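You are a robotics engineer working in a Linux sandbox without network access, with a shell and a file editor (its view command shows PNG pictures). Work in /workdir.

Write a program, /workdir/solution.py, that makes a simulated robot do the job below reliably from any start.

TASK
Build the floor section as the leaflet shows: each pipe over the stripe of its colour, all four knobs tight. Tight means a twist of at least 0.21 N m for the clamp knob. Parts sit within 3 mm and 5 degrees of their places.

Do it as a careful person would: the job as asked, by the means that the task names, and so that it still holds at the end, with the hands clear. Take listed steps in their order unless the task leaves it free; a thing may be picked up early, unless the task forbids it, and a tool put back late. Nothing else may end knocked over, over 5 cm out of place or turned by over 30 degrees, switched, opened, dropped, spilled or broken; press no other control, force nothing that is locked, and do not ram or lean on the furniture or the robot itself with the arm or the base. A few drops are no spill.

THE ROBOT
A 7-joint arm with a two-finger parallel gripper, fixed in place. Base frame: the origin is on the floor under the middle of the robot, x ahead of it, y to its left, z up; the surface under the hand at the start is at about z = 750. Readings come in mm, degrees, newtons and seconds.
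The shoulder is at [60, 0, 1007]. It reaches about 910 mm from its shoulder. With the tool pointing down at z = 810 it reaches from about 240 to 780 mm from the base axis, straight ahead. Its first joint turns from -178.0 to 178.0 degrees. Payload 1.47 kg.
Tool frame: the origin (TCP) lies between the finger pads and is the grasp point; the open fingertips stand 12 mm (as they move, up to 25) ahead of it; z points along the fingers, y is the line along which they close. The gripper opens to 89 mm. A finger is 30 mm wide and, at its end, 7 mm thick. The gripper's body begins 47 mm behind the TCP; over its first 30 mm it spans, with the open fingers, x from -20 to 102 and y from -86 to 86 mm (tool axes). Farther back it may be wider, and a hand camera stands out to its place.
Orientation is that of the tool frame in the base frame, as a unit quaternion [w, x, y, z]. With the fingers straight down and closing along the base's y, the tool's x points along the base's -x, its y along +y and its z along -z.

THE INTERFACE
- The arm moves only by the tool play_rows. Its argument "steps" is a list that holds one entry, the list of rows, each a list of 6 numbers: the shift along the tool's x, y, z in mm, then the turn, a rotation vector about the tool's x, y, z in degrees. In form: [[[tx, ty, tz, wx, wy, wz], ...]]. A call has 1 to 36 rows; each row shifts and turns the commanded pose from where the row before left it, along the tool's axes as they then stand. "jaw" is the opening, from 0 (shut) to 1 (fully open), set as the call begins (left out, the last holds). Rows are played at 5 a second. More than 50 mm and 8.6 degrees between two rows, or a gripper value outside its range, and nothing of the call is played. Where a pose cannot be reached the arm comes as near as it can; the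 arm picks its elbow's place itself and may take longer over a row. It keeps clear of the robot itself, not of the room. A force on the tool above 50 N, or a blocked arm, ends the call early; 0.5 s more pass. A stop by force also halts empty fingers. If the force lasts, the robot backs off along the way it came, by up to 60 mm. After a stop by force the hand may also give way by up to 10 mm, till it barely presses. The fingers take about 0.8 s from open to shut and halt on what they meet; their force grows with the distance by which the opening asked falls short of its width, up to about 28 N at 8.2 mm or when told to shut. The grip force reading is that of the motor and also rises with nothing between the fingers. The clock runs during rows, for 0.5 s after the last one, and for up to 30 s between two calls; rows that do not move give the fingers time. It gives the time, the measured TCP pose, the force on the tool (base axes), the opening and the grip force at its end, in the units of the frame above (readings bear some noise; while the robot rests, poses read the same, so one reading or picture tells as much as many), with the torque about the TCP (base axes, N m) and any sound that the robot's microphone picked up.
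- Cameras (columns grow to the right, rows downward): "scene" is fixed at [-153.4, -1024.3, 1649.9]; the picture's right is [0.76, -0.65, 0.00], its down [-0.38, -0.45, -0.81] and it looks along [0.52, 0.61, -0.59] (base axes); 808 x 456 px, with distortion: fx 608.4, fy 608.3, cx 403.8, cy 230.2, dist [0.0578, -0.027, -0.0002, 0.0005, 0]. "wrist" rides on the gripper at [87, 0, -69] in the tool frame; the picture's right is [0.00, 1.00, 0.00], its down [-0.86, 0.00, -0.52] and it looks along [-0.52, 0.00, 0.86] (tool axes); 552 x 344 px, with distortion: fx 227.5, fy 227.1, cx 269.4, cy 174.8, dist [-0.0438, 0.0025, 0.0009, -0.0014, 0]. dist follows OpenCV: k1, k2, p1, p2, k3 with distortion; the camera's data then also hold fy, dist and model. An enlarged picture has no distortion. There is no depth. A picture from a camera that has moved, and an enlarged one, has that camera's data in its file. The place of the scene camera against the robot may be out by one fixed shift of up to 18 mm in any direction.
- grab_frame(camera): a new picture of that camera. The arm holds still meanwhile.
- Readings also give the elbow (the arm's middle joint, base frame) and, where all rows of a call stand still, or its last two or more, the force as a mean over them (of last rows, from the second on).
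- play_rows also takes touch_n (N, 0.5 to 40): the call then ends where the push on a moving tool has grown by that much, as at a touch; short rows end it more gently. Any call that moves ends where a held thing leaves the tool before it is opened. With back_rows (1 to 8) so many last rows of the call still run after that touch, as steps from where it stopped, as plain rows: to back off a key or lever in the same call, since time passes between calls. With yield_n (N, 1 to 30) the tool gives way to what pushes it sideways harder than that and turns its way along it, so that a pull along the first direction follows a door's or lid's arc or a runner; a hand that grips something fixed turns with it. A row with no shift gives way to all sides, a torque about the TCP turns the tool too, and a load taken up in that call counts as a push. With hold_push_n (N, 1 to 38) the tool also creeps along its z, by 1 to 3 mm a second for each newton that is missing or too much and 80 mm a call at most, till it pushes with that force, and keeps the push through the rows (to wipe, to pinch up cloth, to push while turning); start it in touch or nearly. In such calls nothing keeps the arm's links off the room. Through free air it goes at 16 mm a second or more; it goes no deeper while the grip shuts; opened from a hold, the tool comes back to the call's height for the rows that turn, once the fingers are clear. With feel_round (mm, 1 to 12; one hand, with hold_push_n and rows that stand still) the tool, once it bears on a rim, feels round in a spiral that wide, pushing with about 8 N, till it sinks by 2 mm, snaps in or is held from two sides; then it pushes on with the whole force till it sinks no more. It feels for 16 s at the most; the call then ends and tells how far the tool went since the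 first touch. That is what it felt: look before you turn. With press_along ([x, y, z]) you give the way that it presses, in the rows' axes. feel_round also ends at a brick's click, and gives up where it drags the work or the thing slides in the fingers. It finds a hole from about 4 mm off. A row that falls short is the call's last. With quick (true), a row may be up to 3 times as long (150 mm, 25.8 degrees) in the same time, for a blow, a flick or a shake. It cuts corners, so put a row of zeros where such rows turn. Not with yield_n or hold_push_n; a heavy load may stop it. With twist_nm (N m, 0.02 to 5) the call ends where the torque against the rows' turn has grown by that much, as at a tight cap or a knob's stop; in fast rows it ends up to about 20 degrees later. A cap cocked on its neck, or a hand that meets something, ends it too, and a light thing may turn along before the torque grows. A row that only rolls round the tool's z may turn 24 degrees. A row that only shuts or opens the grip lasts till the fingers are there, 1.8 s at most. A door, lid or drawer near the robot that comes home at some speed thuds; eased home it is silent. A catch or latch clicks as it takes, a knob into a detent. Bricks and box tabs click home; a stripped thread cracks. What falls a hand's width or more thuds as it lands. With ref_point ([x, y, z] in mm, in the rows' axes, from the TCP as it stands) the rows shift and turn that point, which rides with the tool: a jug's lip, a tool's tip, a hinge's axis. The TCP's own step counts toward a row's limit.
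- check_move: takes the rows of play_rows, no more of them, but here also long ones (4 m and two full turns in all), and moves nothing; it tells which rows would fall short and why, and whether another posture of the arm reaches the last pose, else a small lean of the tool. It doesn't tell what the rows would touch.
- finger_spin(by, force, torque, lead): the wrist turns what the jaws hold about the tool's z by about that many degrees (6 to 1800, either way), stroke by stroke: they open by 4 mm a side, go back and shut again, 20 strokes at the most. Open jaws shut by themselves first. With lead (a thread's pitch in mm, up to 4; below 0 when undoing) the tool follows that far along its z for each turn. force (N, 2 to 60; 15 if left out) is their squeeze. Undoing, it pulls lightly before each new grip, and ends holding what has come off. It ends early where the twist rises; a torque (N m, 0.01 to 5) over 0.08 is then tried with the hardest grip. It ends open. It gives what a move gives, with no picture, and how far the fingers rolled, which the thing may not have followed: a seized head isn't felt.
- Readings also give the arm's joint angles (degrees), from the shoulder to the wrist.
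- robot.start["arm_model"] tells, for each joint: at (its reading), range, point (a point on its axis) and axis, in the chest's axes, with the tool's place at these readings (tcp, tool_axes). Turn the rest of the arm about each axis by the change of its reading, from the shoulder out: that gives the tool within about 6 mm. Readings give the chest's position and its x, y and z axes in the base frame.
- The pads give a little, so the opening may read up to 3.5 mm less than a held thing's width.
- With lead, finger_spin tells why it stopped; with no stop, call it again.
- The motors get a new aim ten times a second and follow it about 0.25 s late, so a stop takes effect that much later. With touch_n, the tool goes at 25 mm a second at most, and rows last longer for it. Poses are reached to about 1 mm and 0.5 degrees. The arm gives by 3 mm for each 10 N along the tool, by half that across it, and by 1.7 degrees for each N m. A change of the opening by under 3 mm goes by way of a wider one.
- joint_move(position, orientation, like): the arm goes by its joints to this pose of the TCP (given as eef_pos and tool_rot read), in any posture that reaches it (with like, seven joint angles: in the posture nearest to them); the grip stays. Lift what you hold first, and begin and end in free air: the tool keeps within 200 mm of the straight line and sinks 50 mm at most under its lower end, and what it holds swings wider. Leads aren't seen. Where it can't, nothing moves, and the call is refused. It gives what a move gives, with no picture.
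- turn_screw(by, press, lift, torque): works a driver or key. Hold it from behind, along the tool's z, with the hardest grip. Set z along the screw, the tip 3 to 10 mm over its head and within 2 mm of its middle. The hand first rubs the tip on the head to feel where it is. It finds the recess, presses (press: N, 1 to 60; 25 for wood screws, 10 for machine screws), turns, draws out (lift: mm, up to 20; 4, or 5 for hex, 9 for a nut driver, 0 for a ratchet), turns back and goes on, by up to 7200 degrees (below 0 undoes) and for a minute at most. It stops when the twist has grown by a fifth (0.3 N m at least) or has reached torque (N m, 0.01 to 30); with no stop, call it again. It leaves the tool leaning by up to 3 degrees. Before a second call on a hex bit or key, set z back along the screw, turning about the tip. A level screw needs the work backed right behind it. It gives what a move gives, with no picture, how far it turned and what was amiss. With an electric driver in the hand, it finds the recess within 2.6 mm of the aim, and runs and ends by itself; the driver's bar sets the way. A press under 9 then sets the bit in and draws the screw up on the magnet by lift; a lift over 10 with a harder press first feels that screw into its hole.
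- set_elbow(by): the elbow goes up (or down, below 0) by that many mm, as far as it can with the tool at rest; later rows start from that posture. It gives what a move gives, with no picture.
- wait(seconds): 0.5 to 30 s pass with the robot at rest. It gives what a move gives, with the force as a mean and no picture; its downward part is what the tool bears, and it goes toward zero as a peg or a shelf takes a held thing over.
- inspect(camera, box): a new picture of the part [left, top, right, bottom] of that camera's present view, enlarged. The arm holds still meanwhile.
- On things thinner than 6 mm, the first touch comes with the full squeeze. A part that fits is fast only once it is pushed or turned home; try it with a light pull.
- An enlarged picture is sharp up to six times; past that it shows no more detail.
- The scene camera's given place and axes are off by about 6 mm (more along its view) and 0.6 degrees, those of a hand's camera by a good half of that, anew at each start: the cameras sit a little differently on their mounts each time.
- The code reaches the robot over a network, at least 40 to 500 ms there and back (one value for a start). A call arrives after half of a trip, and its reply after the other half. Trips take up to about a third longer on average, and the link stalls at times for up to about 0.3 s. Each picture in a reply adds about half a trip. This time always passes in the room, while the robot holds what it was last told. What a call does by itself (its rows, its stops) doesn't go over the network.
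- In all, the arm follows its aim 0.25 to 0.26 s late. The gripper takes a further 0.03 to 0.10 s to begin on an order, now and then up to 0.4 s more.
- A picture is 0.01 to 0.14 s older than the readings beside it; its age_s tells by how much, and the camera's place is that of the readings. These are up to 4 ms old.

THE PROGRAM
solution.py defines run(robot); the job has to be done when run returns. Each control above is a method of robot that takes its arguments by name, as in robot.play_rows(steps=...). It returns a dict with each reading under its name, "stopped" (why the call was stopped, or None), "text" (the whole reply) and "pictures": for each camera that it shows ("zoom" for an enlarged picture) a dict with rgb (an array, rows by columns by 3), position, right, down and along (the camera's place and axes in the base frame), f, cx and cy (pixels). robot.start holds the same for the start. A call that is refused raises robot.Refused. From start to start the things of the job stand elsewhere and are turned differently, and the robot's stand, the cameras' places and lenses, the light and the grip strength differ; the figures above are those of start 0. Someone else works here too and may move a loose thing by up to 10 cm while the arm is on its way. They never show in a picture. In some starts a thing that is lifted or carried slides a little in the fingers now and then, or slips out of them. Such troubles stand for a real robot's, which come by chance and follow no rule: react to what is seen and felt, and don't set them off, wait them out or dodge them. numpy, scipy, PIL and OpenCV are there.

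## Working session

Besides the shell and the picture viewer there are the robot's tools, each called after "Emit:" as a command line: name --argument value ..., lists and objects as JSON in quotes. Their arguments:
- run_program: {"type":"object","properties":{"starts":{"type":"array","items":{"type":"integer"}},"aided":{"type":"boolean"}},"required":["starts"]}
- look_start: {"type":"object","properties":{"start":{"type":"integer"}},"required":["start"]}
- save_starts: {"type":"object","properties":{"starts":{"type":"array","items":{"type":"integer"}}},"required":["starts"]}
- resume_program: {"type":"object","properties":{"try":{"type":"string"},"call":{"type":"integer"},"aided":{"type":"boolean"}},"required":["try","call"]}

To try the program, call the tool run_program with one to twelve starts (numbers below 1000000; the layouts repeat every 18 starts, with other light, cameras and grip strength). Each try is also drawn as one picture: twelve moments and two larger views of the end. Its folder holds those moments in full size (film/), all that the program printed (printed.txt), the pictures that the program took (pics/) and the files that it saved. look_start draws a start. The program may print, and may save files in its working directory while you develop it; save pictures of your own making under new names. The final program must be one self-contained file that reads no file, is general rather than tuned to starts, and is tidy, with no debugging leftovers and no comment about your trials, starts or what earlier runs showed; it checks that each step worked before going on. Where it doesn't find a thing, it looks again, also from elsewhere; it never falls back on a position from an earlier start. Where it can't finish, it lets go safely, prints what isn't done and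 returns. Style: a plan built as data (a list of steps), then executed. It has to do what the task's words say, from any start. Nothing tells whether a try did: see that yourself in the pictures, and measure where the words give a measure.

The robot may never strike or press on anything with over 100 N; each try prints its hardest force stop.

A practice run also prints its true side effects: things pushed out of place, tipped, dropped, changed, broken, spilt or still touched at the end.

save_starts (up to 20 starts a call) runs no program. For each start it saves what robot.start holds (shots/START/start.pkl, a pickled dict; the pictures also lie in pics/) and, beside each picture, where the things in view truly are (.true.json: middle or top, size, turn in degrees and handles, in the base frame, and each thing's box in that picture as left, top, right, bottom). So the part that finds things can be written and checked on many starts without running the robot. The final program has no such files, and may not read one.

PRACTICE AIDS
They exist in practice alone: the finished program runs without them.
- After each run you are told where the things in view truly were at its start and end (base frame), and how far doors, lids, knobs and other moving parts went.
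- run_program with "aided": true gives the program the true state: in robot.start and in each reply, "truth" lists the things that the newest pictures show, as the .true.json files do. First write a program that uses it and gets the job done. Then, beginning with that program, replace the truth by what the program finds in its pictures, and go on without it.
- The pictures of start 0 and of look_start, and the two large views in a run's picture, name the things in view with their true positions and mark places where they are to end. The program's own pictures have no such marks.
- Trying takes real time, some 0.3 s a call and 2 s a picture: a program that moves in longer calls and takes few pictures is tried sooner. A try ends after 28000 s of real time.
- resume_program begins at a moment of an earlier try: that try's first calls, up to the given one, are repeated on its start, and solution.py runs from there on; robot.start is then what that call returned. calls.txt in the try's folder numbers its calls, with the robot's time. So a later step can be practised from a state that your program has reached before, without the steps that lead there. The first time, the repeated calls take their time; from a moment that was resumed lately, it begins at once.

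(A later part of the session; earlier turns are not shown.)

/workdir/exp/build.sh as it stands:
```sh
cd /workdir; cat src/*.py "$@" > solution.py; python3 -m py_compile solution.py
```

View /workdir/runs/031_start98/film.png

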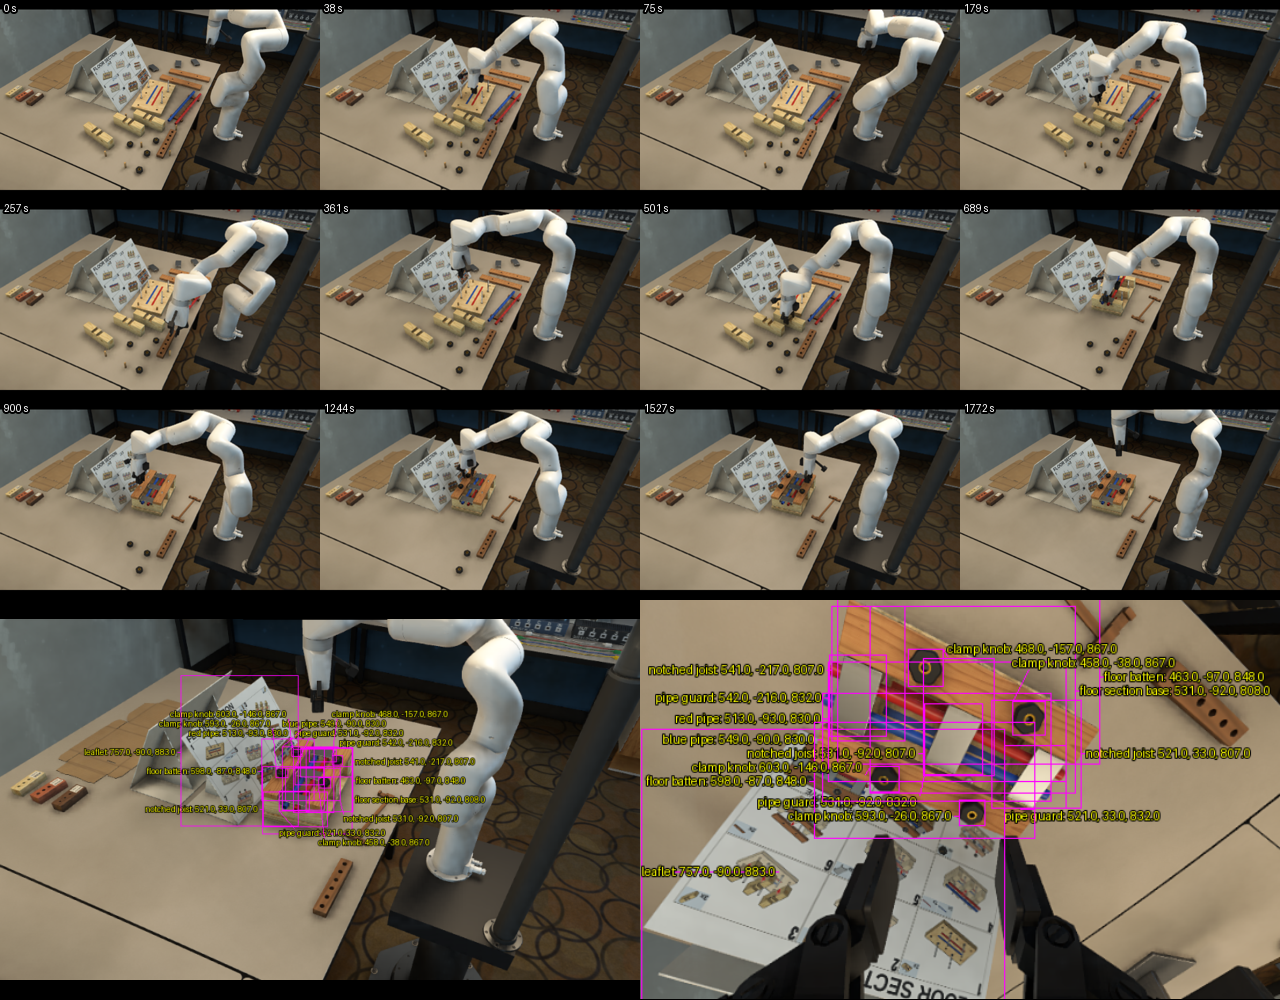

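```bash
cd /workdir && for s in 91 92 93 94 96 98 100 102 103 104 105 107; do echo "$s: $(grep -c 'screw_down True' runs/031_start$s/log.txt) tight, $(grep -c 'screw_down False' runs/031_start$s/log.txt) not; $(grep -c REFUSED runs/031_start$s/log.txt) refused; $(grep -c retreat runs/031_start$s/log.txt) retreat"; done; grep finger_spin runs/031_start98/log.txt | cut -c1-420 | tail -14; ls runs/031_start98; df -h /workdir | tail -1
```

```text
91: 8 tight, 0 not; 0 refused; 0 retreat
92: 8 tight, 0 not; 1 refused; 0 retreat
93: 8 tight, 0 not; 0 refused; 0 retreat
94: 8 tight, 0 not; 1 refused; 0 retreat
96: 8 tight, 0 not; 1 refused; 0 retreat
98: 8 tight, 0 not; 1 refused; 0 retreat
100: 8 tight, 0 not; 0 refused; 0 retreat
102: 8 tight, 0 not; 1 refused; 0 retreat
103: 8 tight, 0 not; 1 refused; 0 retreat
104: 8 tight, 0 not; 1 refused; 0 retreat
105: 8 tight, 0 not; 1 refused; 0 retreat
107: 8 tight, 0 not; 1 refused; 0 retreat
   #543 t998 finger_spin  {'by': 1440, 'lead': 1.25, 'torque': 0.32} [593.7, -27.0, 894.3] F[0.7, -0.7, 0.4] op48.2 g0.1 ['fingers rolled: 1160.0', 'strokes: 7']
   #547 t1065 finger_spin  {'by': 1440, 'lead': 1.25, 'torque': 0.32} [594.0, -27.2, 891.6] F[0.3, -0.2, -0.5] op49.4 g0.1 ['fingers rolled: 921.0', 'strokes: 7', 'stopped: the twist at the wrist rose to the torque asked for']
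   #572 t1167 finger_spin  {'by': 1440, 'lead': 1.25, 'torque': 0.32} [605.5, -145.6, 892.2] F[-0.3, -0.6, -0.2] op48.3 g0.0 ['fingers rolled: 1160.0', 'strokes: 7']
   #576 t1244 finger_spin  {'by': 1440, 'lead': 1.25, 'torque': 0.32} [604.4, -146.1, 888.7] F[0.2, 0.8, -0.2] op48.1 g0.0 ['fingers rolled: 974.0', 'strokes: 8', 'stopped: the twist at the wrist rose to the torque asked for']
   #600 t1346 finger_spin  {'by': 1440, 'lead': 1.25, 'torque': 0.32} [458.9, -38.2, 892.9] F[0.5, 0.7, 0.1] op49.1 g0.0 ['fingers rolled: 1130.0', 'strokes: 7']
   #603 t1422 finger_spin  {'by': 1440, 'lead': 1.25, 'torque': 0.32} [459.0, -38.0, 889.1] F[1.3, -0.4, 0.7] op49.0 g0.1 ['fingers rolled: 992.0', 'strokes: 8', 'stopped: the twist at the wrist rose to the torque asked for']
   #630 t1527 finger_spin  {'by': 1440, 'lead': 1.25, 'torque': 0.32} [468.5, -157.4, 891.9] F[0.4, 0.5, 0.0] op48.0 g0.1 ['fingers rolled: 1130.0', 'strokes: 7']
   #633 t1614 finger_spin  {'by': 1440, 'lead': 1.25, 'torque': 0.32} [468.6, -157.1, 888.1] F[0.8, 0.6, 0.4] op48.7 g0.2 ['fingers rolled: 1014.0', 'strokes: 9', 'stopped: the twist at the wrist rose to the torque asked for']
   #646 t1644 finger_spin  {'by': 1440, 'lead': 1.25, 'torque': 0.32} [593.6, -26.6, 889.6] F[0.1, 0.4, -0.1] op47.9 g0.0 ['fingers rolled: 1.0', 'strokes: 2', 'stopped: the twist at the wrist rose to the torque asked for']
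   #659 t1675 finger_spin  {'by': 1440, 'lead': 1.25, 'torque': 0.32} [603.4, -146.3, 889.0] F[0.1, -0.3, -0.6] op48.6 g0.0 ['fingers rolled: 11.0', 'strokes: 2', 'stopped: the twist at the wrist rose to the torque asked for']
   #675 t1709 finger_spin  {'by': 1440, 'lead': 1.25, 'torque': 0.32} [458.0, -38.1, 889.1] F[0.3, 0.6, 0.8] op49.2 g0.1 ['fingers rolled: 41.0', 'strokes: 2', 'stopped: the twist at the wrist rose to the torque asked for']
   #691 t1743 finger_spin  {'by': 1440, 'lead': 1.25, 'torque': 0.32} [468.3, -157.2, 889.3] F[0.6, -0.6, 1.3] op48.6 g0.1 ['fingers rolled: 17.0', 'strokes: 2', 'stopped: the twist at the wrist rose to the torque asked for']
calls.txt
film
film.png
log.txt
pics
printed.txt
solution.py
state.pkl
/dev/vda        252G   13G   69G  16% /
```

```bash
cd /workdir && grep -h -B1 -A1 REFUSED runs/031_start{92,94,96,98,102}/log.txt | cut -c1-260; cat src/00_head.py src/10_arm.py
```

```text
   #47 t87 play_rows 20 {} [174.5, -235.6, 1014.5] F[-0.3, 0.1, -0.4] op0.4 g21.9 
#49 t87 REFUSED joint_move it found no way there; nothing moved
   #50 t90 play_rows 6 {} [276.9, -147.1, 1013.5] F[-0.1, -0.2, 0.6] op0.4 g22.1 
--
   #47 t86 play_rows 20 {} [171.9, -237.8, 1014.7] F[0.3, 0.2, -1.0] op0.0 g20.5 
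#49 t86 REFUSED joint_move it found no way there; nothing moved
   #50 t89 play_rows 6 {} [274.3, -148.5, 1014.6] F[-0.2, 0.4, -0.4] op0.0 g20.4 
--
   #47 t80 play_rows 20 {} [165.0, -240.5, 1014.8] F[-0.6, 0.1, -0.1] op0.0 g22.5 
#49 t80 REFUSED joint_move it found no way there; nothing moved
   #50 t82 play_rows 6 {} [270.7, -157.0, 1012.0] F[1.0, 0.1, -0.1] op0.0 g22.7 
--
   #48 t81 play_rows 20 {} [115.2, -256.0, 1014.5] F[-0.5, -0.3, 0.5] op0.3 g19.2 
#50 t81 REFUSED joint_move it found no way there; nothing moved
   #51 t83 play_rows 6 {} [236.2, -194.9, 1014.5] F[0.3, -0.6, 0.5] op0.3 g19.5 
--
   #47 t83 play_rows 20 {} [172.3, -237.1, 1013.8] F[-0.2, 1.0, 0.9] op0.1 g20.8 
#49 t83 REFUSED joint_move it found no way there; nothing moved
   #50 t85 play_rows 6 {} [276.0, -147.1, 1013.9] F[0.6, -0.2, -0.1] op0.1 g20.6 
"""Builds the floor section: dowels, joists, pipes, guards, battens and clamp knobs.

The plan is a list of steps (leaflet_plan), which Builder carries out: it calibrates the hand
camera on the base and surveys the table, seats and checks each part, and tightens the knobs.
Lengths are mm, angles degrees.
"""
import collections
import copy
import functools
import itertools
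import math
import time
from dataclasses import dataclass, field

import cv2
import numpy as np
from scipy.ndimage import gaussian_filter
from scipy.optimize import least_squares
from scipy.spatial import ConvexHull
from scipy.spatial.transform import Rotation

UP = np.array([0.0, 0.0, 1.0])


class Trouble(Exception):
    """An attempt went wrong; the message says what was seen or felt."""


# ----------------------------------------------------------------------------- geometry

def frame(position=(0, 0, 0), rotation=np.eye(3)):
    result = np.eye(4)
    result[:3, :3], result[:3, 3] = rotation, position
    return result


def turn(vector):
    """The rotation matrix of a rotation vector in degrees."""
    return cv2.Rodrigues(np.radians(np.asarray(vector, float)))[0]


def turns(vectors):
    """The same for an array of vectors."""
    return Rotation.from_rotvec(vectors.reshape(-1, 3), degrees=True).as_matrix().reshape(vectors.shape + (3,))


def turn_of(rotation):
    return Rotation.from_matrix(rotation).as_rotvec(degrees=True)


def level(position, yaw=0.0):
    return frame(position, turn([0, 0, yaw]))


def pointing(heading, tilt=0.0):
    """Tool axes: fingers down, camera toward `heading`, leaning by `tilt` toward the camera."""
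    return turn([0, 0, heading]) @ np.diag([1.0, -1.0, -1.0]) @ turn([0, tilt, 0])


def shifted(pose, vector):
    return frame(pose[:3, 3] + vector, pose[:3, :3])


def apply(pose, points):
    return np.asarray(points, float) @ pose[:3, :3].T + pose[:3, 3]


def inverse(pose):
    return frame(-pose[:3, 3] @ pose[:3, :3], pose[:3, :3].T)


def yaw_of(pose):
    return math.degrees(math.atan2(pose[1, 0], pose[0, 0]))


def wrap(angle, period=360.0):
    return (angle + period / 2) % period - period / 2


def length(vector):
    return float(np.linalg.norm(vector))


def unit(vectors):
    return vectors / np.maximum(np.linalg.norm(vectors, axis=-1, keepdims=True), 1e-9)


def apart(a, b):
    """The horizontal distance between two poses."""
    return length(a[:2, 3] - b[:2, 3])


def corners(low, high):
    return np.array(list(itertools.product(*zip(low, high))), float)


def ring(radius, z, middle=(0, 0), count=24):
    """A closed anticlockwise circle."""
    angle = np.linspace(0, 2 * math.pi, count + 1)
    return np.c_[middle[0] + radius * np.cos(angle), middle[1] + radius * np.sin(angle), 0 * angle + z]


def rectangle(x0, x1, y0, y1, z):
    """A closed anticlockwise rectangle."""
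    return np.array([[x0, y0, z], [x1, y0, z], [x1, y1, z], [x0, y1, z], [x0, y0, z]], float)


def shell(low, high, spacing):
    """Points all over the faces of a block."""
    lines = [np.linspace(a, b, math.ceil((b - a) / spacing) + 1) for a, b in zip(low, high)]
    grid = np.stack(np.meshgrid(*lines), axis=-1).reshape(-1, 3)
    return grid[((grid == low) | (grid == high)).any(axis=1)]


class Box:
    """A solid block, from `low` to `high` in the axes of `pose`."""

    def __init__(self, pose, low, high):
        self.pose = pose @ frame(np.add(low, high) / 2)
        self.half = np.subtract(high, low) / 2
        self.corners = apply(pose, corners(low, high))
        self.low, self.high = self.bounds = np.array([self.corners.min(axis=0), self.corners.max(axis=0)])
        self.back = inverse(self.pose)

    def distance(self, points):
        """Signed distances of points from the surface."""
        out = np.abs(apply(self.back, points)) - self.half
        return np.linalg.norm(np.maximum(out, 0), axis=-1) + np.minimum(out.max(axis=-1), 0)

    def entry(self, eye, rays, margin=0.0):
        """After how many of its lengths each ray from the eye enters the box; infinite where it misses."""
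        start, half = apply(self.back, eye), np.maximum(self.half + margin, 0)
        one, two = ((side * half - start) / (rays @ self.pose[:3, :3] + 1e-9) for side in (-1, 1))
        enter, leave = np.minimum(one, two).max(axis=-1), np.maximum(one, two).min(axis=-1)
        return np.where((enter < leave) & (leave > 0), enter, np.inf)


class Rod(Box):
    """The same, rounded about its x."""

    def distance(self, points):
        local = apply(self.back, points)
        return np.maximum(np.abs(local[..., 0]) - self.half[0], np.linalg.norm(local[..., 1:], axis=-1) - self.half[1])


def among(boxes, points, margin=0.0):
    """The boxes that reach into the space round the points."""
    if not len(boxes) or not len(points):
        return []
    bounds = np.array([box.bounds for box in boxes])
    near = (bounds[:, 0] < points.max(axis=0) + margin) & (bounds[:, 1] > points.min(axis=0) - margin)
    return list(itertools.compress(boxes, near.all(axis=1)))


def hidden(eye, points, boxes):
    """Which of the points the boxes hide from the eye."""
    result, short = np.zeros(len(points), bool), 1 - 1.5 / np.linalg.norm(points - eye, axis=-1)
    for box in among(boxes, np.vstack([points, eye])):
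        result |= box.entry(eye, points - eye) < short
    return result


def clearance(points, boxes, most=25.0):
    """How far each point is from the nearest of the boxes, up to `most`."""
    least = np.full(len(points), float(most))
    for box in among(boxes, points, most):
        near = ((points > box.low - most) & (points < box.high + most)).all(axis=1)
        least[near] = np.minimum(least[near], box.distance(points[near]))
    return least

# ----------------------------------------------------------------------------- the arm

FULL_OPENING = 89.0
CAMERA = np.array([87.0, 0.0, -69.0])  # its nominal place in the tool's axes


def tip_length(opening):
    """How far the fingertips stand ahead of the TCP; the fingers swing on 55 mm links."""
    sine = 0.645 - (FULL_OPENING - opening) / 110
    return 12 + 55 * (math.sqrt(1 - sine * sine) - 0.764)


def finger_blocks(opening):
    """The fingers and their links as blocks (low corner, high corner) in tool axes, the tips first."""
    gap, tip = opening / 2, tip_length(opening)
    finger = [(10, 7, 4, 0), (15, 7, 42, 3.5), (10, 13.5, 42, 12), (17, 19, 75, 39), (8, 33, 62, 48), (8, 57 - gap / 3, 100, 60)]
    return [((-x, min(s * gap, s * (gap + y)), tip - top), (x, max(s * gap, s * (gap + y)), tip - foot))
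            for x, y, top, foot in finger for s in (-1, 1)]


BODY_BLOCKS = [((-21, -51, -80), (21, 51, -47)), ((-38, -51, -150), (38, 51, -77)), ((-57, -19, -120), (-30, 19, -77)),
               ((72, -19, -105), (108, 19, -58)), ((30, -9, -140), (80, 9, -85)), ((-46, -46, -300), (46, 46, -150))]
HAND_CORNERS = np.vstack([corners(*block) for block in finger_blocks(40)[:4] + BODY_BLOCKS])


@functools.cache
def hand_points(opening):
    """Points on the fingertips, and points on the rest of the hand."""
    fingers = finger_blocks(opening)
    return (np.vstack([shell(*block, 4) for block in fingers[:6]]),
            np.vstack([shell(*block, 10) for block in fingers[6:] + BODY_BLOCKS[:-1]] + [shell(*BODY_BLOCKS[-1], 20)]))


class Chain:
    """The kinematics of the arm, with the elbow kept up."""

    def __init__(self, start):
        model = start["arm_model"]
        chest = frame(start["chest position"], np.transpose(start["chest axes"]))
        self.zero, self.limits = np.array(model["at"]), np.array(model["range"]) + [3, -3]
        self.points = apply(chest, model["point"])
        self.axes = unit(np.array(model["axis"]) @ chest[:3, :3].T)
        self.tool = chest @ frame(model["tcp"], Rotation.from_matrix(np.transpose(model["tool_axes"])).as_matrix())
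        self.shoulder = self.points[0]

    def forward(self, joints):
        """The tool's pose, and a point and the axis of each joint."""
        moved, points, axes = np.eye(4), np.zeros((7, 3)), np.zeros((7, 3))
        for i in range(7):
            points[i], axes[i] = apply(moved, self.points[i]), moved[:3, :3] @ self.axes[i]
            rotation = turn(axes[i] * (joints[i] - self.zero[i]))
            moved = frame(points[i] - rotation @ points[i], rotation) @ moved
        return moved @ self.tool, points, axes

    def bearing(self, point):
        return math.degrees(math.atan2(point[1] - self.shoulder[1], point[0] - self.shoulder[0]))

    def radius(self, point):
        return length(point[:2] - self.shoulder[:2])

    def polar(self, pose):
        """Radius, bearing, height, heading against the bearing, and the two angles of lean."""
        bearing = self.bearing(pose[:3, 3])
        local = turn([0, 0, -bearing]) @ pose[:3, :3]
        lean = unit(np.cross(local[:, 2], UP)) * math.degrees(math.acos(min(1, -local[2, 2])))
        return np.r_[self.radius(pose[:3, 3]), bearing, pose[2, 3], yaw_of(turn(-lean) @ local), lean[:2]]

    def from_polar(self, polar):
        radius, bearing, z, heading, *lean = polar
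        return level([*self.shoulder[:2], z], bearing) @ frame([radius, 0, 0], turn([*lean, 0]) @ pointing(heading))

    def solve(self, pose, seed=None):
        """Joint angles that reach the pose with some room to spare, or None."""
        wrist = apply(pose, [0, 0, -247])
        if length(wrist - self.shoulder) > 730:
            return None
        if seed is None:
            bearing = self.bearing(wrist)
            seed = [bearing, 5, 0, 100, 0, 70, -self.polar(pose)[3]]
        joints = np.array(seed, float)
        for _ in range(30):
            now, points, axes = self.forward(joints)
            error = np.r_[(pose[:3, 3] - now[:3, 3]) / 5, turn_of(pose[:3, :3] @ now[:3, :3].T), -0.05 * joints[2]]
            if np.abs(error[:6]).max() < 0.1:
                return joints if length(points[4] - self.shoulder) < 642 and joints[5] > 12 else None
            slope = np.vstack([np.radians(np.cross(axes, now[:3, 3] - points).T) / 5, axes.T, 0.05 * np.eye(7)[2]])
            step = np.linalg.solve(slope.T @ slope + 1e-3 * np.eye(7), slope.T @ error)
            joints = np.clip(joints + step * min(1, 25 / np.abs(step).max()), *self.limits.T)
        return None


def between(start, goal, stride, swing=8.0):
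    """Poses on the straight way to the goal, at most `stride` mm and `swing` degrees apart."""
    shift, rotation = goal[:3, 3] - start[:3, 3], turn_of(goal[:3, :3] @ start[:3, :3].T)
    count = max(1, math.ceil(length(shift) / stride), math.ceil(length(rotation) / swing))
    return [frame(start[:3, 3] + shift * i / count, turn(rotation * i / count) @ start[:3, :3])
            for i in range(1, count + 1)]


def nearest_on(path, pose):
    """The pose on a path of rows that lies nearest to the given one."""
    poses = [point for a, b in zip(path, path[1:]) for point in [a, *between(a, b, 0.1)]]
    return min(poses, key=lambda point: length(point[:3, 3] - pose[:3, 3]))


class Arm:
    """Plays rows between absolute poses, and keeps the latest readings."""

    def __init__(self, robot):
        self.robot, self.chain = robot, Chain(robot.start)
        self.read(robot.start)
        self.aim = self.pose  # the commanded pose, from which rows count
        self.aim_known = True
        self.lately = self.pose  # where the tool was a moment before its last move ended

    def read(self, reply):
        w, x, y, z = reply["tool_rot"]
        self.pose = frame(reply["eef_pos"], Rotation.from_quat([x, y, z, w]).as_matrix())
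        self.joints, self.opening = np.array(reply["joint angles"]), reply["opening"]
        self.force = np.array(reply.get("mean force", reply["force"]))
        self.stopped, self.text = reply["stopped"], reply["text"]

    @staticmethod
    def rows(path):
        steps = [inverse(a) @ b for a, b in zip(path, path[1:])]
        return [[round(float(value), 4) for value in np.r_[step[:3, 3], turn_of(step[:3, :3])]] for step in steps]

    def play(self, poses, opening=None, **options):
        """Plays the poses as rows. True if nothing stopped them."""
        if opening is not None:
            options["jaw"] = opening / FULL_OPENING
        for first in range(0, len(poses), 36):
            path = [self.aim, *poses[first:first + 36]]
            self.read(self.robot.play_rows(steps=[self.rows(path)], **options))
            self.lately = path[max(0, int(np.argmin([apart(pose, self.pose) for pose in path])) - 2)]
            if "row's line" in self.text:
                self.aim = nearest_on(path, self.pose)
            elif self.stopped or "hold_push_n" in options:
                self.aim, self.aim_known = self.pose, False
            else:
                self.aim = path[-1]
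            if self.stopped:
                return False
        return True

    def move(self, goal, stride=45.0, **options):
        return self.play(between(self.aim, goal, stride), **options)

    def home_in(self, goal):
        """Nudges the aim till the tool is where it should be, to a few tenths of a mm."""
        for _ in range(3):
            miss = inverse(self.pose) @ goal
            if length((goal - self.pose)[:2, 3]) < 0.4 and length(turn_of(miss[:3, :3])) < 0.3:
                return
            self.move(self.aim @ miss, 4)

    def grip(self, opening):
        self.play([self.aim], opening)

    def wind(self, angle):
        """Rolls the tool about its z till the last joint reads that angle."""
        roll = angle - self.joints[6]
        self.play([self.aim @ frame(rotation=turn([0, 0, part])) for part in np.linspace(0, roll, 2 + int(abs(roll) / 20))])

    def spin(self, opening, **options):
        """Opens the fingers and winds the wrist back, so that the strokes keep clear of its limit; then spins."""
        self.grip(opening)
        if abs(self.joints[2]) > 40:
            self.read(self.robot.set_elbow(by=200))
        self.wind(-75)
        self.read(self.robot.finger_spin(**options))
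        self.aim, self.aim_known = self.pose, False

    def jump(self, goal):
        """Goes by the joints, into the posture with the elbow up; the aim is then known again."""
        joints = self.chain.solve(goal)
        if joints is None:
            return
        x, y, z, w = Rotation.from_matrix(goal[:3, :3]).as_quat()
        try:
            self.read(self.robot.joint_move(position=goal[:3, 3].tolist(), orientation=[w, x, y, z], like=joints.tolist()))
        except self.robot.Refused:
            return
        self.aim, self.aim_known = (self.pose, False) if self.stopped else (goal, True)
```

```bash
cd /workdir && cat src/50_rig.py
```

```text
# ----------------------------------------------------------------------------- moving and looking

class Rig:
    """The arm with its camera and with what it holds."""

    def __init__(self, robot):
        self.robot, self.arm = robot, Arm(robot)
        self.scene = Scene(self.arm.chain.shoulder)
        self.planner = Planner(self.arm.chain, self.scene)
        picture = robot.start["pictures"]["wrist"]
        self.frame_size = np.array(picture["rgb"].shape[1::-1])
        self.mount_error = np.zeros(6)
        self.mount = frame(CAMERA, self.arm.pose[:3, :3].T @ camera_axes(picture))
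        self.focal, self.centre = picture["f"], np.array([picture["cx"], picture["cy"]])
        self.held = None  # a part, with its pose in the tool's axes

    def hold(self, part):
        self.held = part
        half = np.divide(part.kind.size, 2) if part else None
        self.planner.load = apply(part.pose, shell(-half, half, 20)) if part else np.zeros((0, 3))

    def free_move(self, rows, opening=None):
        if rows and not self.arm.play(rows, opening):
            raise Trouble(self.arm.stopped)
        if self.held and self.arm.opening < 3:
            raise Trouble("the fingers are empty")

    def rise(self):
        """Straight up to where the hand may travel."""
        arm = self.arm
        if self.planner.raised(arm.aim)[2, 3] > arm.aim[2, 3] + 1:
            way = UP if self.held else way_out(arm.aim)
            loose, clear = shifted(arm.aim, way * 6), shifted(arm.aim, way * 20)
            self.free_move(between(arm.aim, loose, 3) + [clear] + between(clear, self.planner.raised(clear), 30))
        if not arm.aim_known or abs(arm.joints[2]) > 25:
            arm.jump(arm.aim)

    def travel(self, goal, opening=None):
        """To the raised pose above the goal, where the hand comes to rest."""
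        self.rise()
        goal = self.planner.raised(goal)
        try:
            rows = self.planner.route(self.arm.aim, goal)
        except Trouble:
            self.retreat(goal)
            rows = self.planner.route(self.arm.aim, goal)
        self.free_move(rows + [goal] * 2, opening)

    def retreat(self, goal):
        """Up and in toward the robot, where the arm takes its plain posture anew, if a way leads from there to the goal."""
        arm, chain = self.arm, self.arm.chain
        bearing, _, heading = chain.polar(arm.aim)[1:4]
        drawn_in, plain = (chain.from_polar([400, bearing, self.scene.floor + 350, way, 0, 0]) for way in (heading, 0))
        if self.planner.connected(plain, goal):
            self.free_move(between(arm.aim, drawn_in, 45))
            arm.jump(plain)

    def lower(self, goal, guarded, force=4.0):
        """Down to the goal, feeling for a touch over the last `guarded` mm. Tells how far above it a touch came, or 0."""
        arm = self.arm
        gate = shifted(goal, way_out(goal) * np.clip(arm.aim[2, 3] - goal[2, 3], 0, min(guarded, 20)))
        above = frame([*gate[:2, 3], min(arm.aim[2, 3], goal[2, 3] + guarded)], goal[:3, :3])
        if arm.aim[2, 3] > above[2, 3] + 1:
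            self.free_move(between(arm.aim, above, 25))
        rows = [pose for a, b in ((arm.aim, above), (above, gate), (gate, goal)) for pose in between(a, b, 4, 1)]
        if not arm.play(rows, touch_n=force) and "force on the tool" not in arm.stopped:
            raise Trouble(arm.stopped)
        return arm.pose[2, 3] - goal[2, 3] if arm.stopped else 0.0

    def press(self, z, force):
        """Straight down to the height z or to a touch, slowly at first."""
        arm = self.arm
        end = frame([*arm.aim[:2, 3], z], arm.aim[:3, :3])
        slow = shifted(arm.aim, -UP * min(7.5, arm.aim[2, 3] - z))
        if not arm.play(between(arm.aim, slow, 1.5) + between(slow, end, 3), touch_n=force) and "force on the tool" not in arm.stopped:
            raise Trouble(arm.stopped)

    def shoot(self, points, bare=True):
        """An enlarged picture of the points; with `bare`, the fingers and their load are blanked out."""
        seen = apply(inverse(self.arm.pose @ self.mount), points)
        spots = np.clip(seen[:, :2] / np.maximum(seen[:, 2:], 1) * self.focal + self.centre, 0, self.frame_size)
        low, high = spots.min(axis=0) - 4, spots.max(axis=0) + 4
        size = self.frame_size * np.clip(((high - low) / self.frame_size).max(), 1 / 6, 1)
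        corner = np.clip((low + high - size) / 2, 0, self.frame_size - size)
        reply = self.robot.inspect(camera="wrist", box=[int(value) for value in (*corner, *(corner + size))])
        picture = reply["pictures"]["zoom"]
        tool = frame(self.arm.pose[:3, 3], camera_axes(picture) @ self.mount[:3, :3].T)
        view = View(dict(picture, position=apply(tool, CAMERA)), self.mount_error)  # in the frame of the arm's readings
        view.tool = tool
        if bare:
            for low, high in finger_blocks(self.arm.opening):
                view.blank(apply(view.tool, corners(np.subtract(low, 1.5), np.add(high, 1.5))))
            if self.held:
                view.blank(apply(view.tool, self.held.box(3).corners))
        return view

    def look(self, points, distance, heading=None, aslant=0):
        """Goes where the camera sees the points from that distance and takes a picture; None if it can't."""
        middle = (points.min(axis=0) + points.max(axis=0)) / 2
        heading = self.arm.chain.bearing(middle) if heading is None else heading
        pose = self.planner.viewpoint(middle, distance, heading, aslant)
        if pose is None:
            return None
        self.travel(pose)
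        return self.shoot(points)

    def look_over(self, place, distance, headings, aslant=0):
        """Wide views round a place, from these sides."""
        views, patch = [], ring(distance * 0.44, np.clip(place[2], self.scene.floor + 15, self.scene.floor + 60), place[:2])
        for heading in headings:
            try:
                views.append(self.look(patch, distance, heading, aslant))
            except Trouble as trouble:
                print(f"a view is left out: {trouble}")
        return [view for view in views if view]

    def look_round(self, place, distance):
        """Views of a place from straight above and from four sides."""
        bearing, side = self.arm.chain.bearing(place), 1 if self.arm.chain.polar(self.arm.aim)[3] < 0 else -1
        views = self.look_over(place, distance, bearing - side * np.array([140, 55]), 22)
        views += self.look_over(place, distance, [bearing])
        return views + self.look_over(place, distance, bearing + side * np.array([55, 140]), 22)


# ----------------------------------------------------------------------------- the survey

def viewing_distance(kind):
    return max(200, 1.2 * kind.size[0] + 20)


def calibrate(views, base):
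    """The error of the camera's mount and the pose of the base that fit all the views which show the base."""
    fits = [(view, locate([view], BASE, base, [14, 14, 0, 0, 0, 2], [1.5, 1.5, 1, 1, 1, 1], freedom=[9, 9, 9, 0, 0, 3]))
            for view in views]
    fits = [(view, fit.pose) for view, fit in fits if fit.count > 150 and fit.support > 0.7]
    if len(fits) < 3:
        raise Trouble("too few views show the base")
    error = np.zeros(6)

    def errors(values, traces):
        for view in views:
            view.correct(values[:6])
        pose = nudged(base, np.r_[values[6:8], 0, 0, 0, values[8]])
        return np.concatenate([misfit(view, pose, traced) + values[9] for (view, _), traced in zip(fits, traces)]
                              + [values[:3] / 3, values[3:6] / 0.35])

    for reach in (1.5, 1, 1):
        traces = [trace(view, BASE, pose, reach) for view, pose in fits]
        values = least_squares(errors, np.r_[error, np.zeros(4)], args=(traces,), loss="soft_l1", f_scale=0.5).x
        if np.median(np.abs(errors(values, traces))) > 0.5:
            raise Trouble("the views of the base do not agree")
        error, base = values[:6], nudged(base, np.r_[values[6:8], 0, 0, 0, values[8]])
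        fits = [(view, base) for view, _ in fits]
    return error, base


class Surveyor:
    """Finds the base, the leaflet and the loose parts."""

    def __init__(self, rig):
        self.rig, self.scene = rig, rig.scene
        self.rounds = 0

    def begin(self):
        """Takes stock of everything from scratch; a repeat looks at the base from other sides."""
        rig, arm, scene = self.rig, self.rig.arm, self.scene
        sides = np.array([115, -115, 0] if scene.base is None else [130, 60, -130, -60, 0])
        scene.loose, scene.fixtures = [], []
        rig.free_move(between(arm.aim, frame([*arm.aim[:2, 3], TABLE + 350], arm.aim[:3, :3]), 45))
        arm.jump(frame([400, 20, TABLE + 365], pointing(0, 12)))
        views = [self.find_base()]
        self.find_leaflet()
        views += rig.look_over(scene.base[:3, 3] - 11 * UP, 260, arm.chain.bearing(scene.base[:3, 3]) + sides)
        self.feel_base()
        self.calibrate_camera(views)
        views += self.table_views()
        self.calibrate_camera(views)
        self.take_stock(views)

    def find_base(self):
        top = TABLE + BASE_THICKNESS
        for place in np.array([(470, 20, top), (470, 200, top), (470, -200, top), (580, 0, top), (360, 0, top)]):
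            for view in self.rig.look_over(place, 430, [0]):
                fits = [locate([view], STRIPES, pose, [5, 5, 0, 0, 0, 2], [1] * 6, freedom=[9, 9, 9, 0, 0, 3])
                        for pose in Chart([view], place[:2] - 260, place[:2] + 260).matches(STRIPES, top, 360, 5)]
                best = max(fits, key=lambda fit: fit.support * (fit.count > 220), default=None)
                if best and best.support > 0.7:
                    self.scene.base = level([*best.pose[:2, 3], top], yaw_of(best.pose))
                    return view
        raise Trouble("the base is not to be seen")

    def find_leaflet(self):
        """The leaflet stands behind the base; till it is seen, that whole strip is kept clear of."""
        scene = self.scene
        guess = level([scene.base[0, 3] + 150, scene.base[1, 3], TABLE])
        scene.set_leaflet(shifted(guess, [20, 0, 0]), 60)
        for distance in (400, 470):
            view = self.rig.look(apply(guess, LEAFLET.bodies[0] * [1, 1.4, 1]), distance, 0)
            fit = view and locate([view], LEAFLET, guess, [70, 110, 0, 0, 0, 16], [6, 6, 1, 1, 1, 2],
                                  freedom=[30, 30, 8, 0, 3, 10])
            if fit and fit.support > 0.35:
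                scene.set_leaflet(level([*fit.pose[:2, 3], TABLE], yaw_of(fit.pose)), 6)
                return

    def feel_base(self):
        """Finds the height of the base, and so that of the table, by a touch."""
        rig, scene = self.rig, self.scene
        bearing = rig.arm.chain.bearing(scene.base[:3, 3])
        touch = frame(scene.base[:3, 3] + UP * (tip_length(0) - 12), pointing(bearing + wrap(yaw_of(scene.base) - bearing, 90)))
        rig.travel(touch, 0)
        if not rig.lower(touch, 26, 3):
            raise Trouble("the base is not felt where it is seen")
        scene.base[2, 3] = rig.arm.pose[2, 3] - tip_length(0)
        scene.floor = scene.base[2, 3] - BASE_THICKNESS

    def calibrate_camera(self, views):
        self.rig.mount_error, self.scene.base = calibrate(views, self.scene.base)

    def table_views(self):
        """Looks over the whole table within reach, each time from somewhat different places."""
        scene, chain, middle = self.scene, self.rig.arm.chain, self.scene.base[1, 3]
        share, farther = [(0, 0), (0.5, 60), (-0.3, -50)][self.rounds % 3]
        self.rounds += 1
        views = []
        for radius, reach, count, heading in ((680, -54, 8, 0), (460, 62, 7, 0), (250, -60, 5, 100)):
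            for bearing in np.linspace(reach, -reach, count) + share * 2 * reach / count + middle / 12:
                place = chain.from_polar([radius + farther, bearing, scene.floor, 0, 0, 0])[:3, 3]
                if clearance(place[None], scene.leaflet)[0] > 20:
                    views += self.rig.look_over(place, 340, [bearing + heading])
        return views

    def table_chart(self, views, screens):
        middle = self.scene.base[1, 3]
        return Chart(views, (150, middle - 660), (880, middle + 680), screens)

    def take_stock(self, views):
        scene = self.scene
        chart = self.table_chart(views, scene.leaflet)
        colours = np.concatenate([view.colour(chart.cells(scene.floor)[::5, ::5]).reshape(-1, 3) for view in views])
        scene.table_colour = np.nanmedian(colours - colours.mean(axis=1, keepdims=True), axis=0)
        scene.add_missing(views, chart, PIPES)
        for blocks, lines in FIXTURES:
            scene.fixtures += Finder(views, scene).fixture(blocks, lines, self.table_chart(views, scene.boxes()))
        scene.add_missing(views, chart)
        scene.loose = [part for part in scene.loose if part.sure]
        scene.learn(views)
        scene.add_missing(views, chart)
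        self.confirm()
        scene.learn(views)

    def look_again(self, place, distance, *hints):
        views = self.rig.look_round(place, distance)
        self.scene.review(views, Chart(views, place[:2] - 0.75 * distance, place[:2] + 0.75 * distance, self.scene.leaflet), hints)

    def confirm(self):
        """Finds anew, from closer by, the parts that have fallen over or were not seen clearly."""
        scene = self.scene
        for _ in range(6):
            part = next((part for part in scene.loose if not part.sure), None)
            if part is None:
                return
            scene.loose.remove(part)
            self.look_again(part.pose[:3, 3], min(viewing_distance(part.kind) + 20, 350), part)
            found = [other for other in scene.of_kind(part.kind) if apart(other.pose, part.pose) < 60]
            for other in found:
                other.sure = True
            scene.refuted += [] if found else [part]

    def search(self, place, distance=330):
        """Looks at all that lies round a place."""
        self.look_again(place, distance)
        self.confirm()

    def hunt(self, kind):
        """Looks for a part of that kind round the base and then all over the table."""
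        scene = self.scene
        rows, columns, distance = [([-110, 110], [-80, 80], 230), ([-90, 90], [0], 280), ([-175, 0, 175], [0], 240)][self.rounds % 3]
        for x, y in itertools.product(rows, columns):
            self.search(apply(scene.base, [x, y, 0]), distance)
            if scene.of_kind(kind):
                return
        views = self.table_views()
        scene.review(views, self.table_chart(views, scene.leaflet))
        self.confirm()
        if not scene.of_kind(kind):
            scene.refuted.clear()

    def track_base(self):
        """Fits the base anew as seen from here. If it isn't where it was, it is sought round about (then False)."""
        scene = self.scene
        look, view = scene.section_look(), self.rig.shoot(scene.base_box().corners)
        fit = locate([view], look, scene.base, [4, 4, 0, 0, 0, 2], [1, 1, 1, 1, 1, 0.5], screens=scene.boxes())
        if fit.support < 0.45 or fit.count < 40:
            views = self.rig.look_over(scene.base[:3, 3], 400, [-70, 70])
            for spans, steps in (([120, 120, 0, 0, 0, 36], [5, 5, 1, 1, 1, 2]), ([4, 4, 0, 0, 0, 2], [1, 1, 1, 1, 1, 0.5])):
                fit = locate(views, look, scene.base, spans, steps, screens=scene.section())
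                former, scene.base = scene.base, fit.pose
            if fit.support < 0.45:
                scene.base = former
                raise Trouble("the base is not to be made out")
            return False
        scene.base = fit.pose
        return True
```

```bash
cd /workdir && sh exp/build.sh && python3 exp/lint.py; wc -l solution.py; grep -n -i -E "debug|pickle|open\(|truth|trial|imwrite|\.save|TODO|earlier|start [0-9]|import os|import sys" solution.py; md5sum solution.py; cp solution.py /workdir/data/solution_clean_v031.py
```

```text
once: ['run']
attrs never read set()
undefined set()
2582 lines; longest 144 over 130: 21 over 120: 79
2581 solution.py
608:    def errors(trial, traces):
609:        moved = nudged(first, basis @ trial, axes, pivot)
1763:    def shifts_to_open(self, part, boxes):
1785:        for shift, pose in itertools.product(itertools.islice(self.shifts_to_open(part, boxes), 8), poses[:20]):
a1ecf7e21f1a7732bb32080b9f29d49e  solution.py
```

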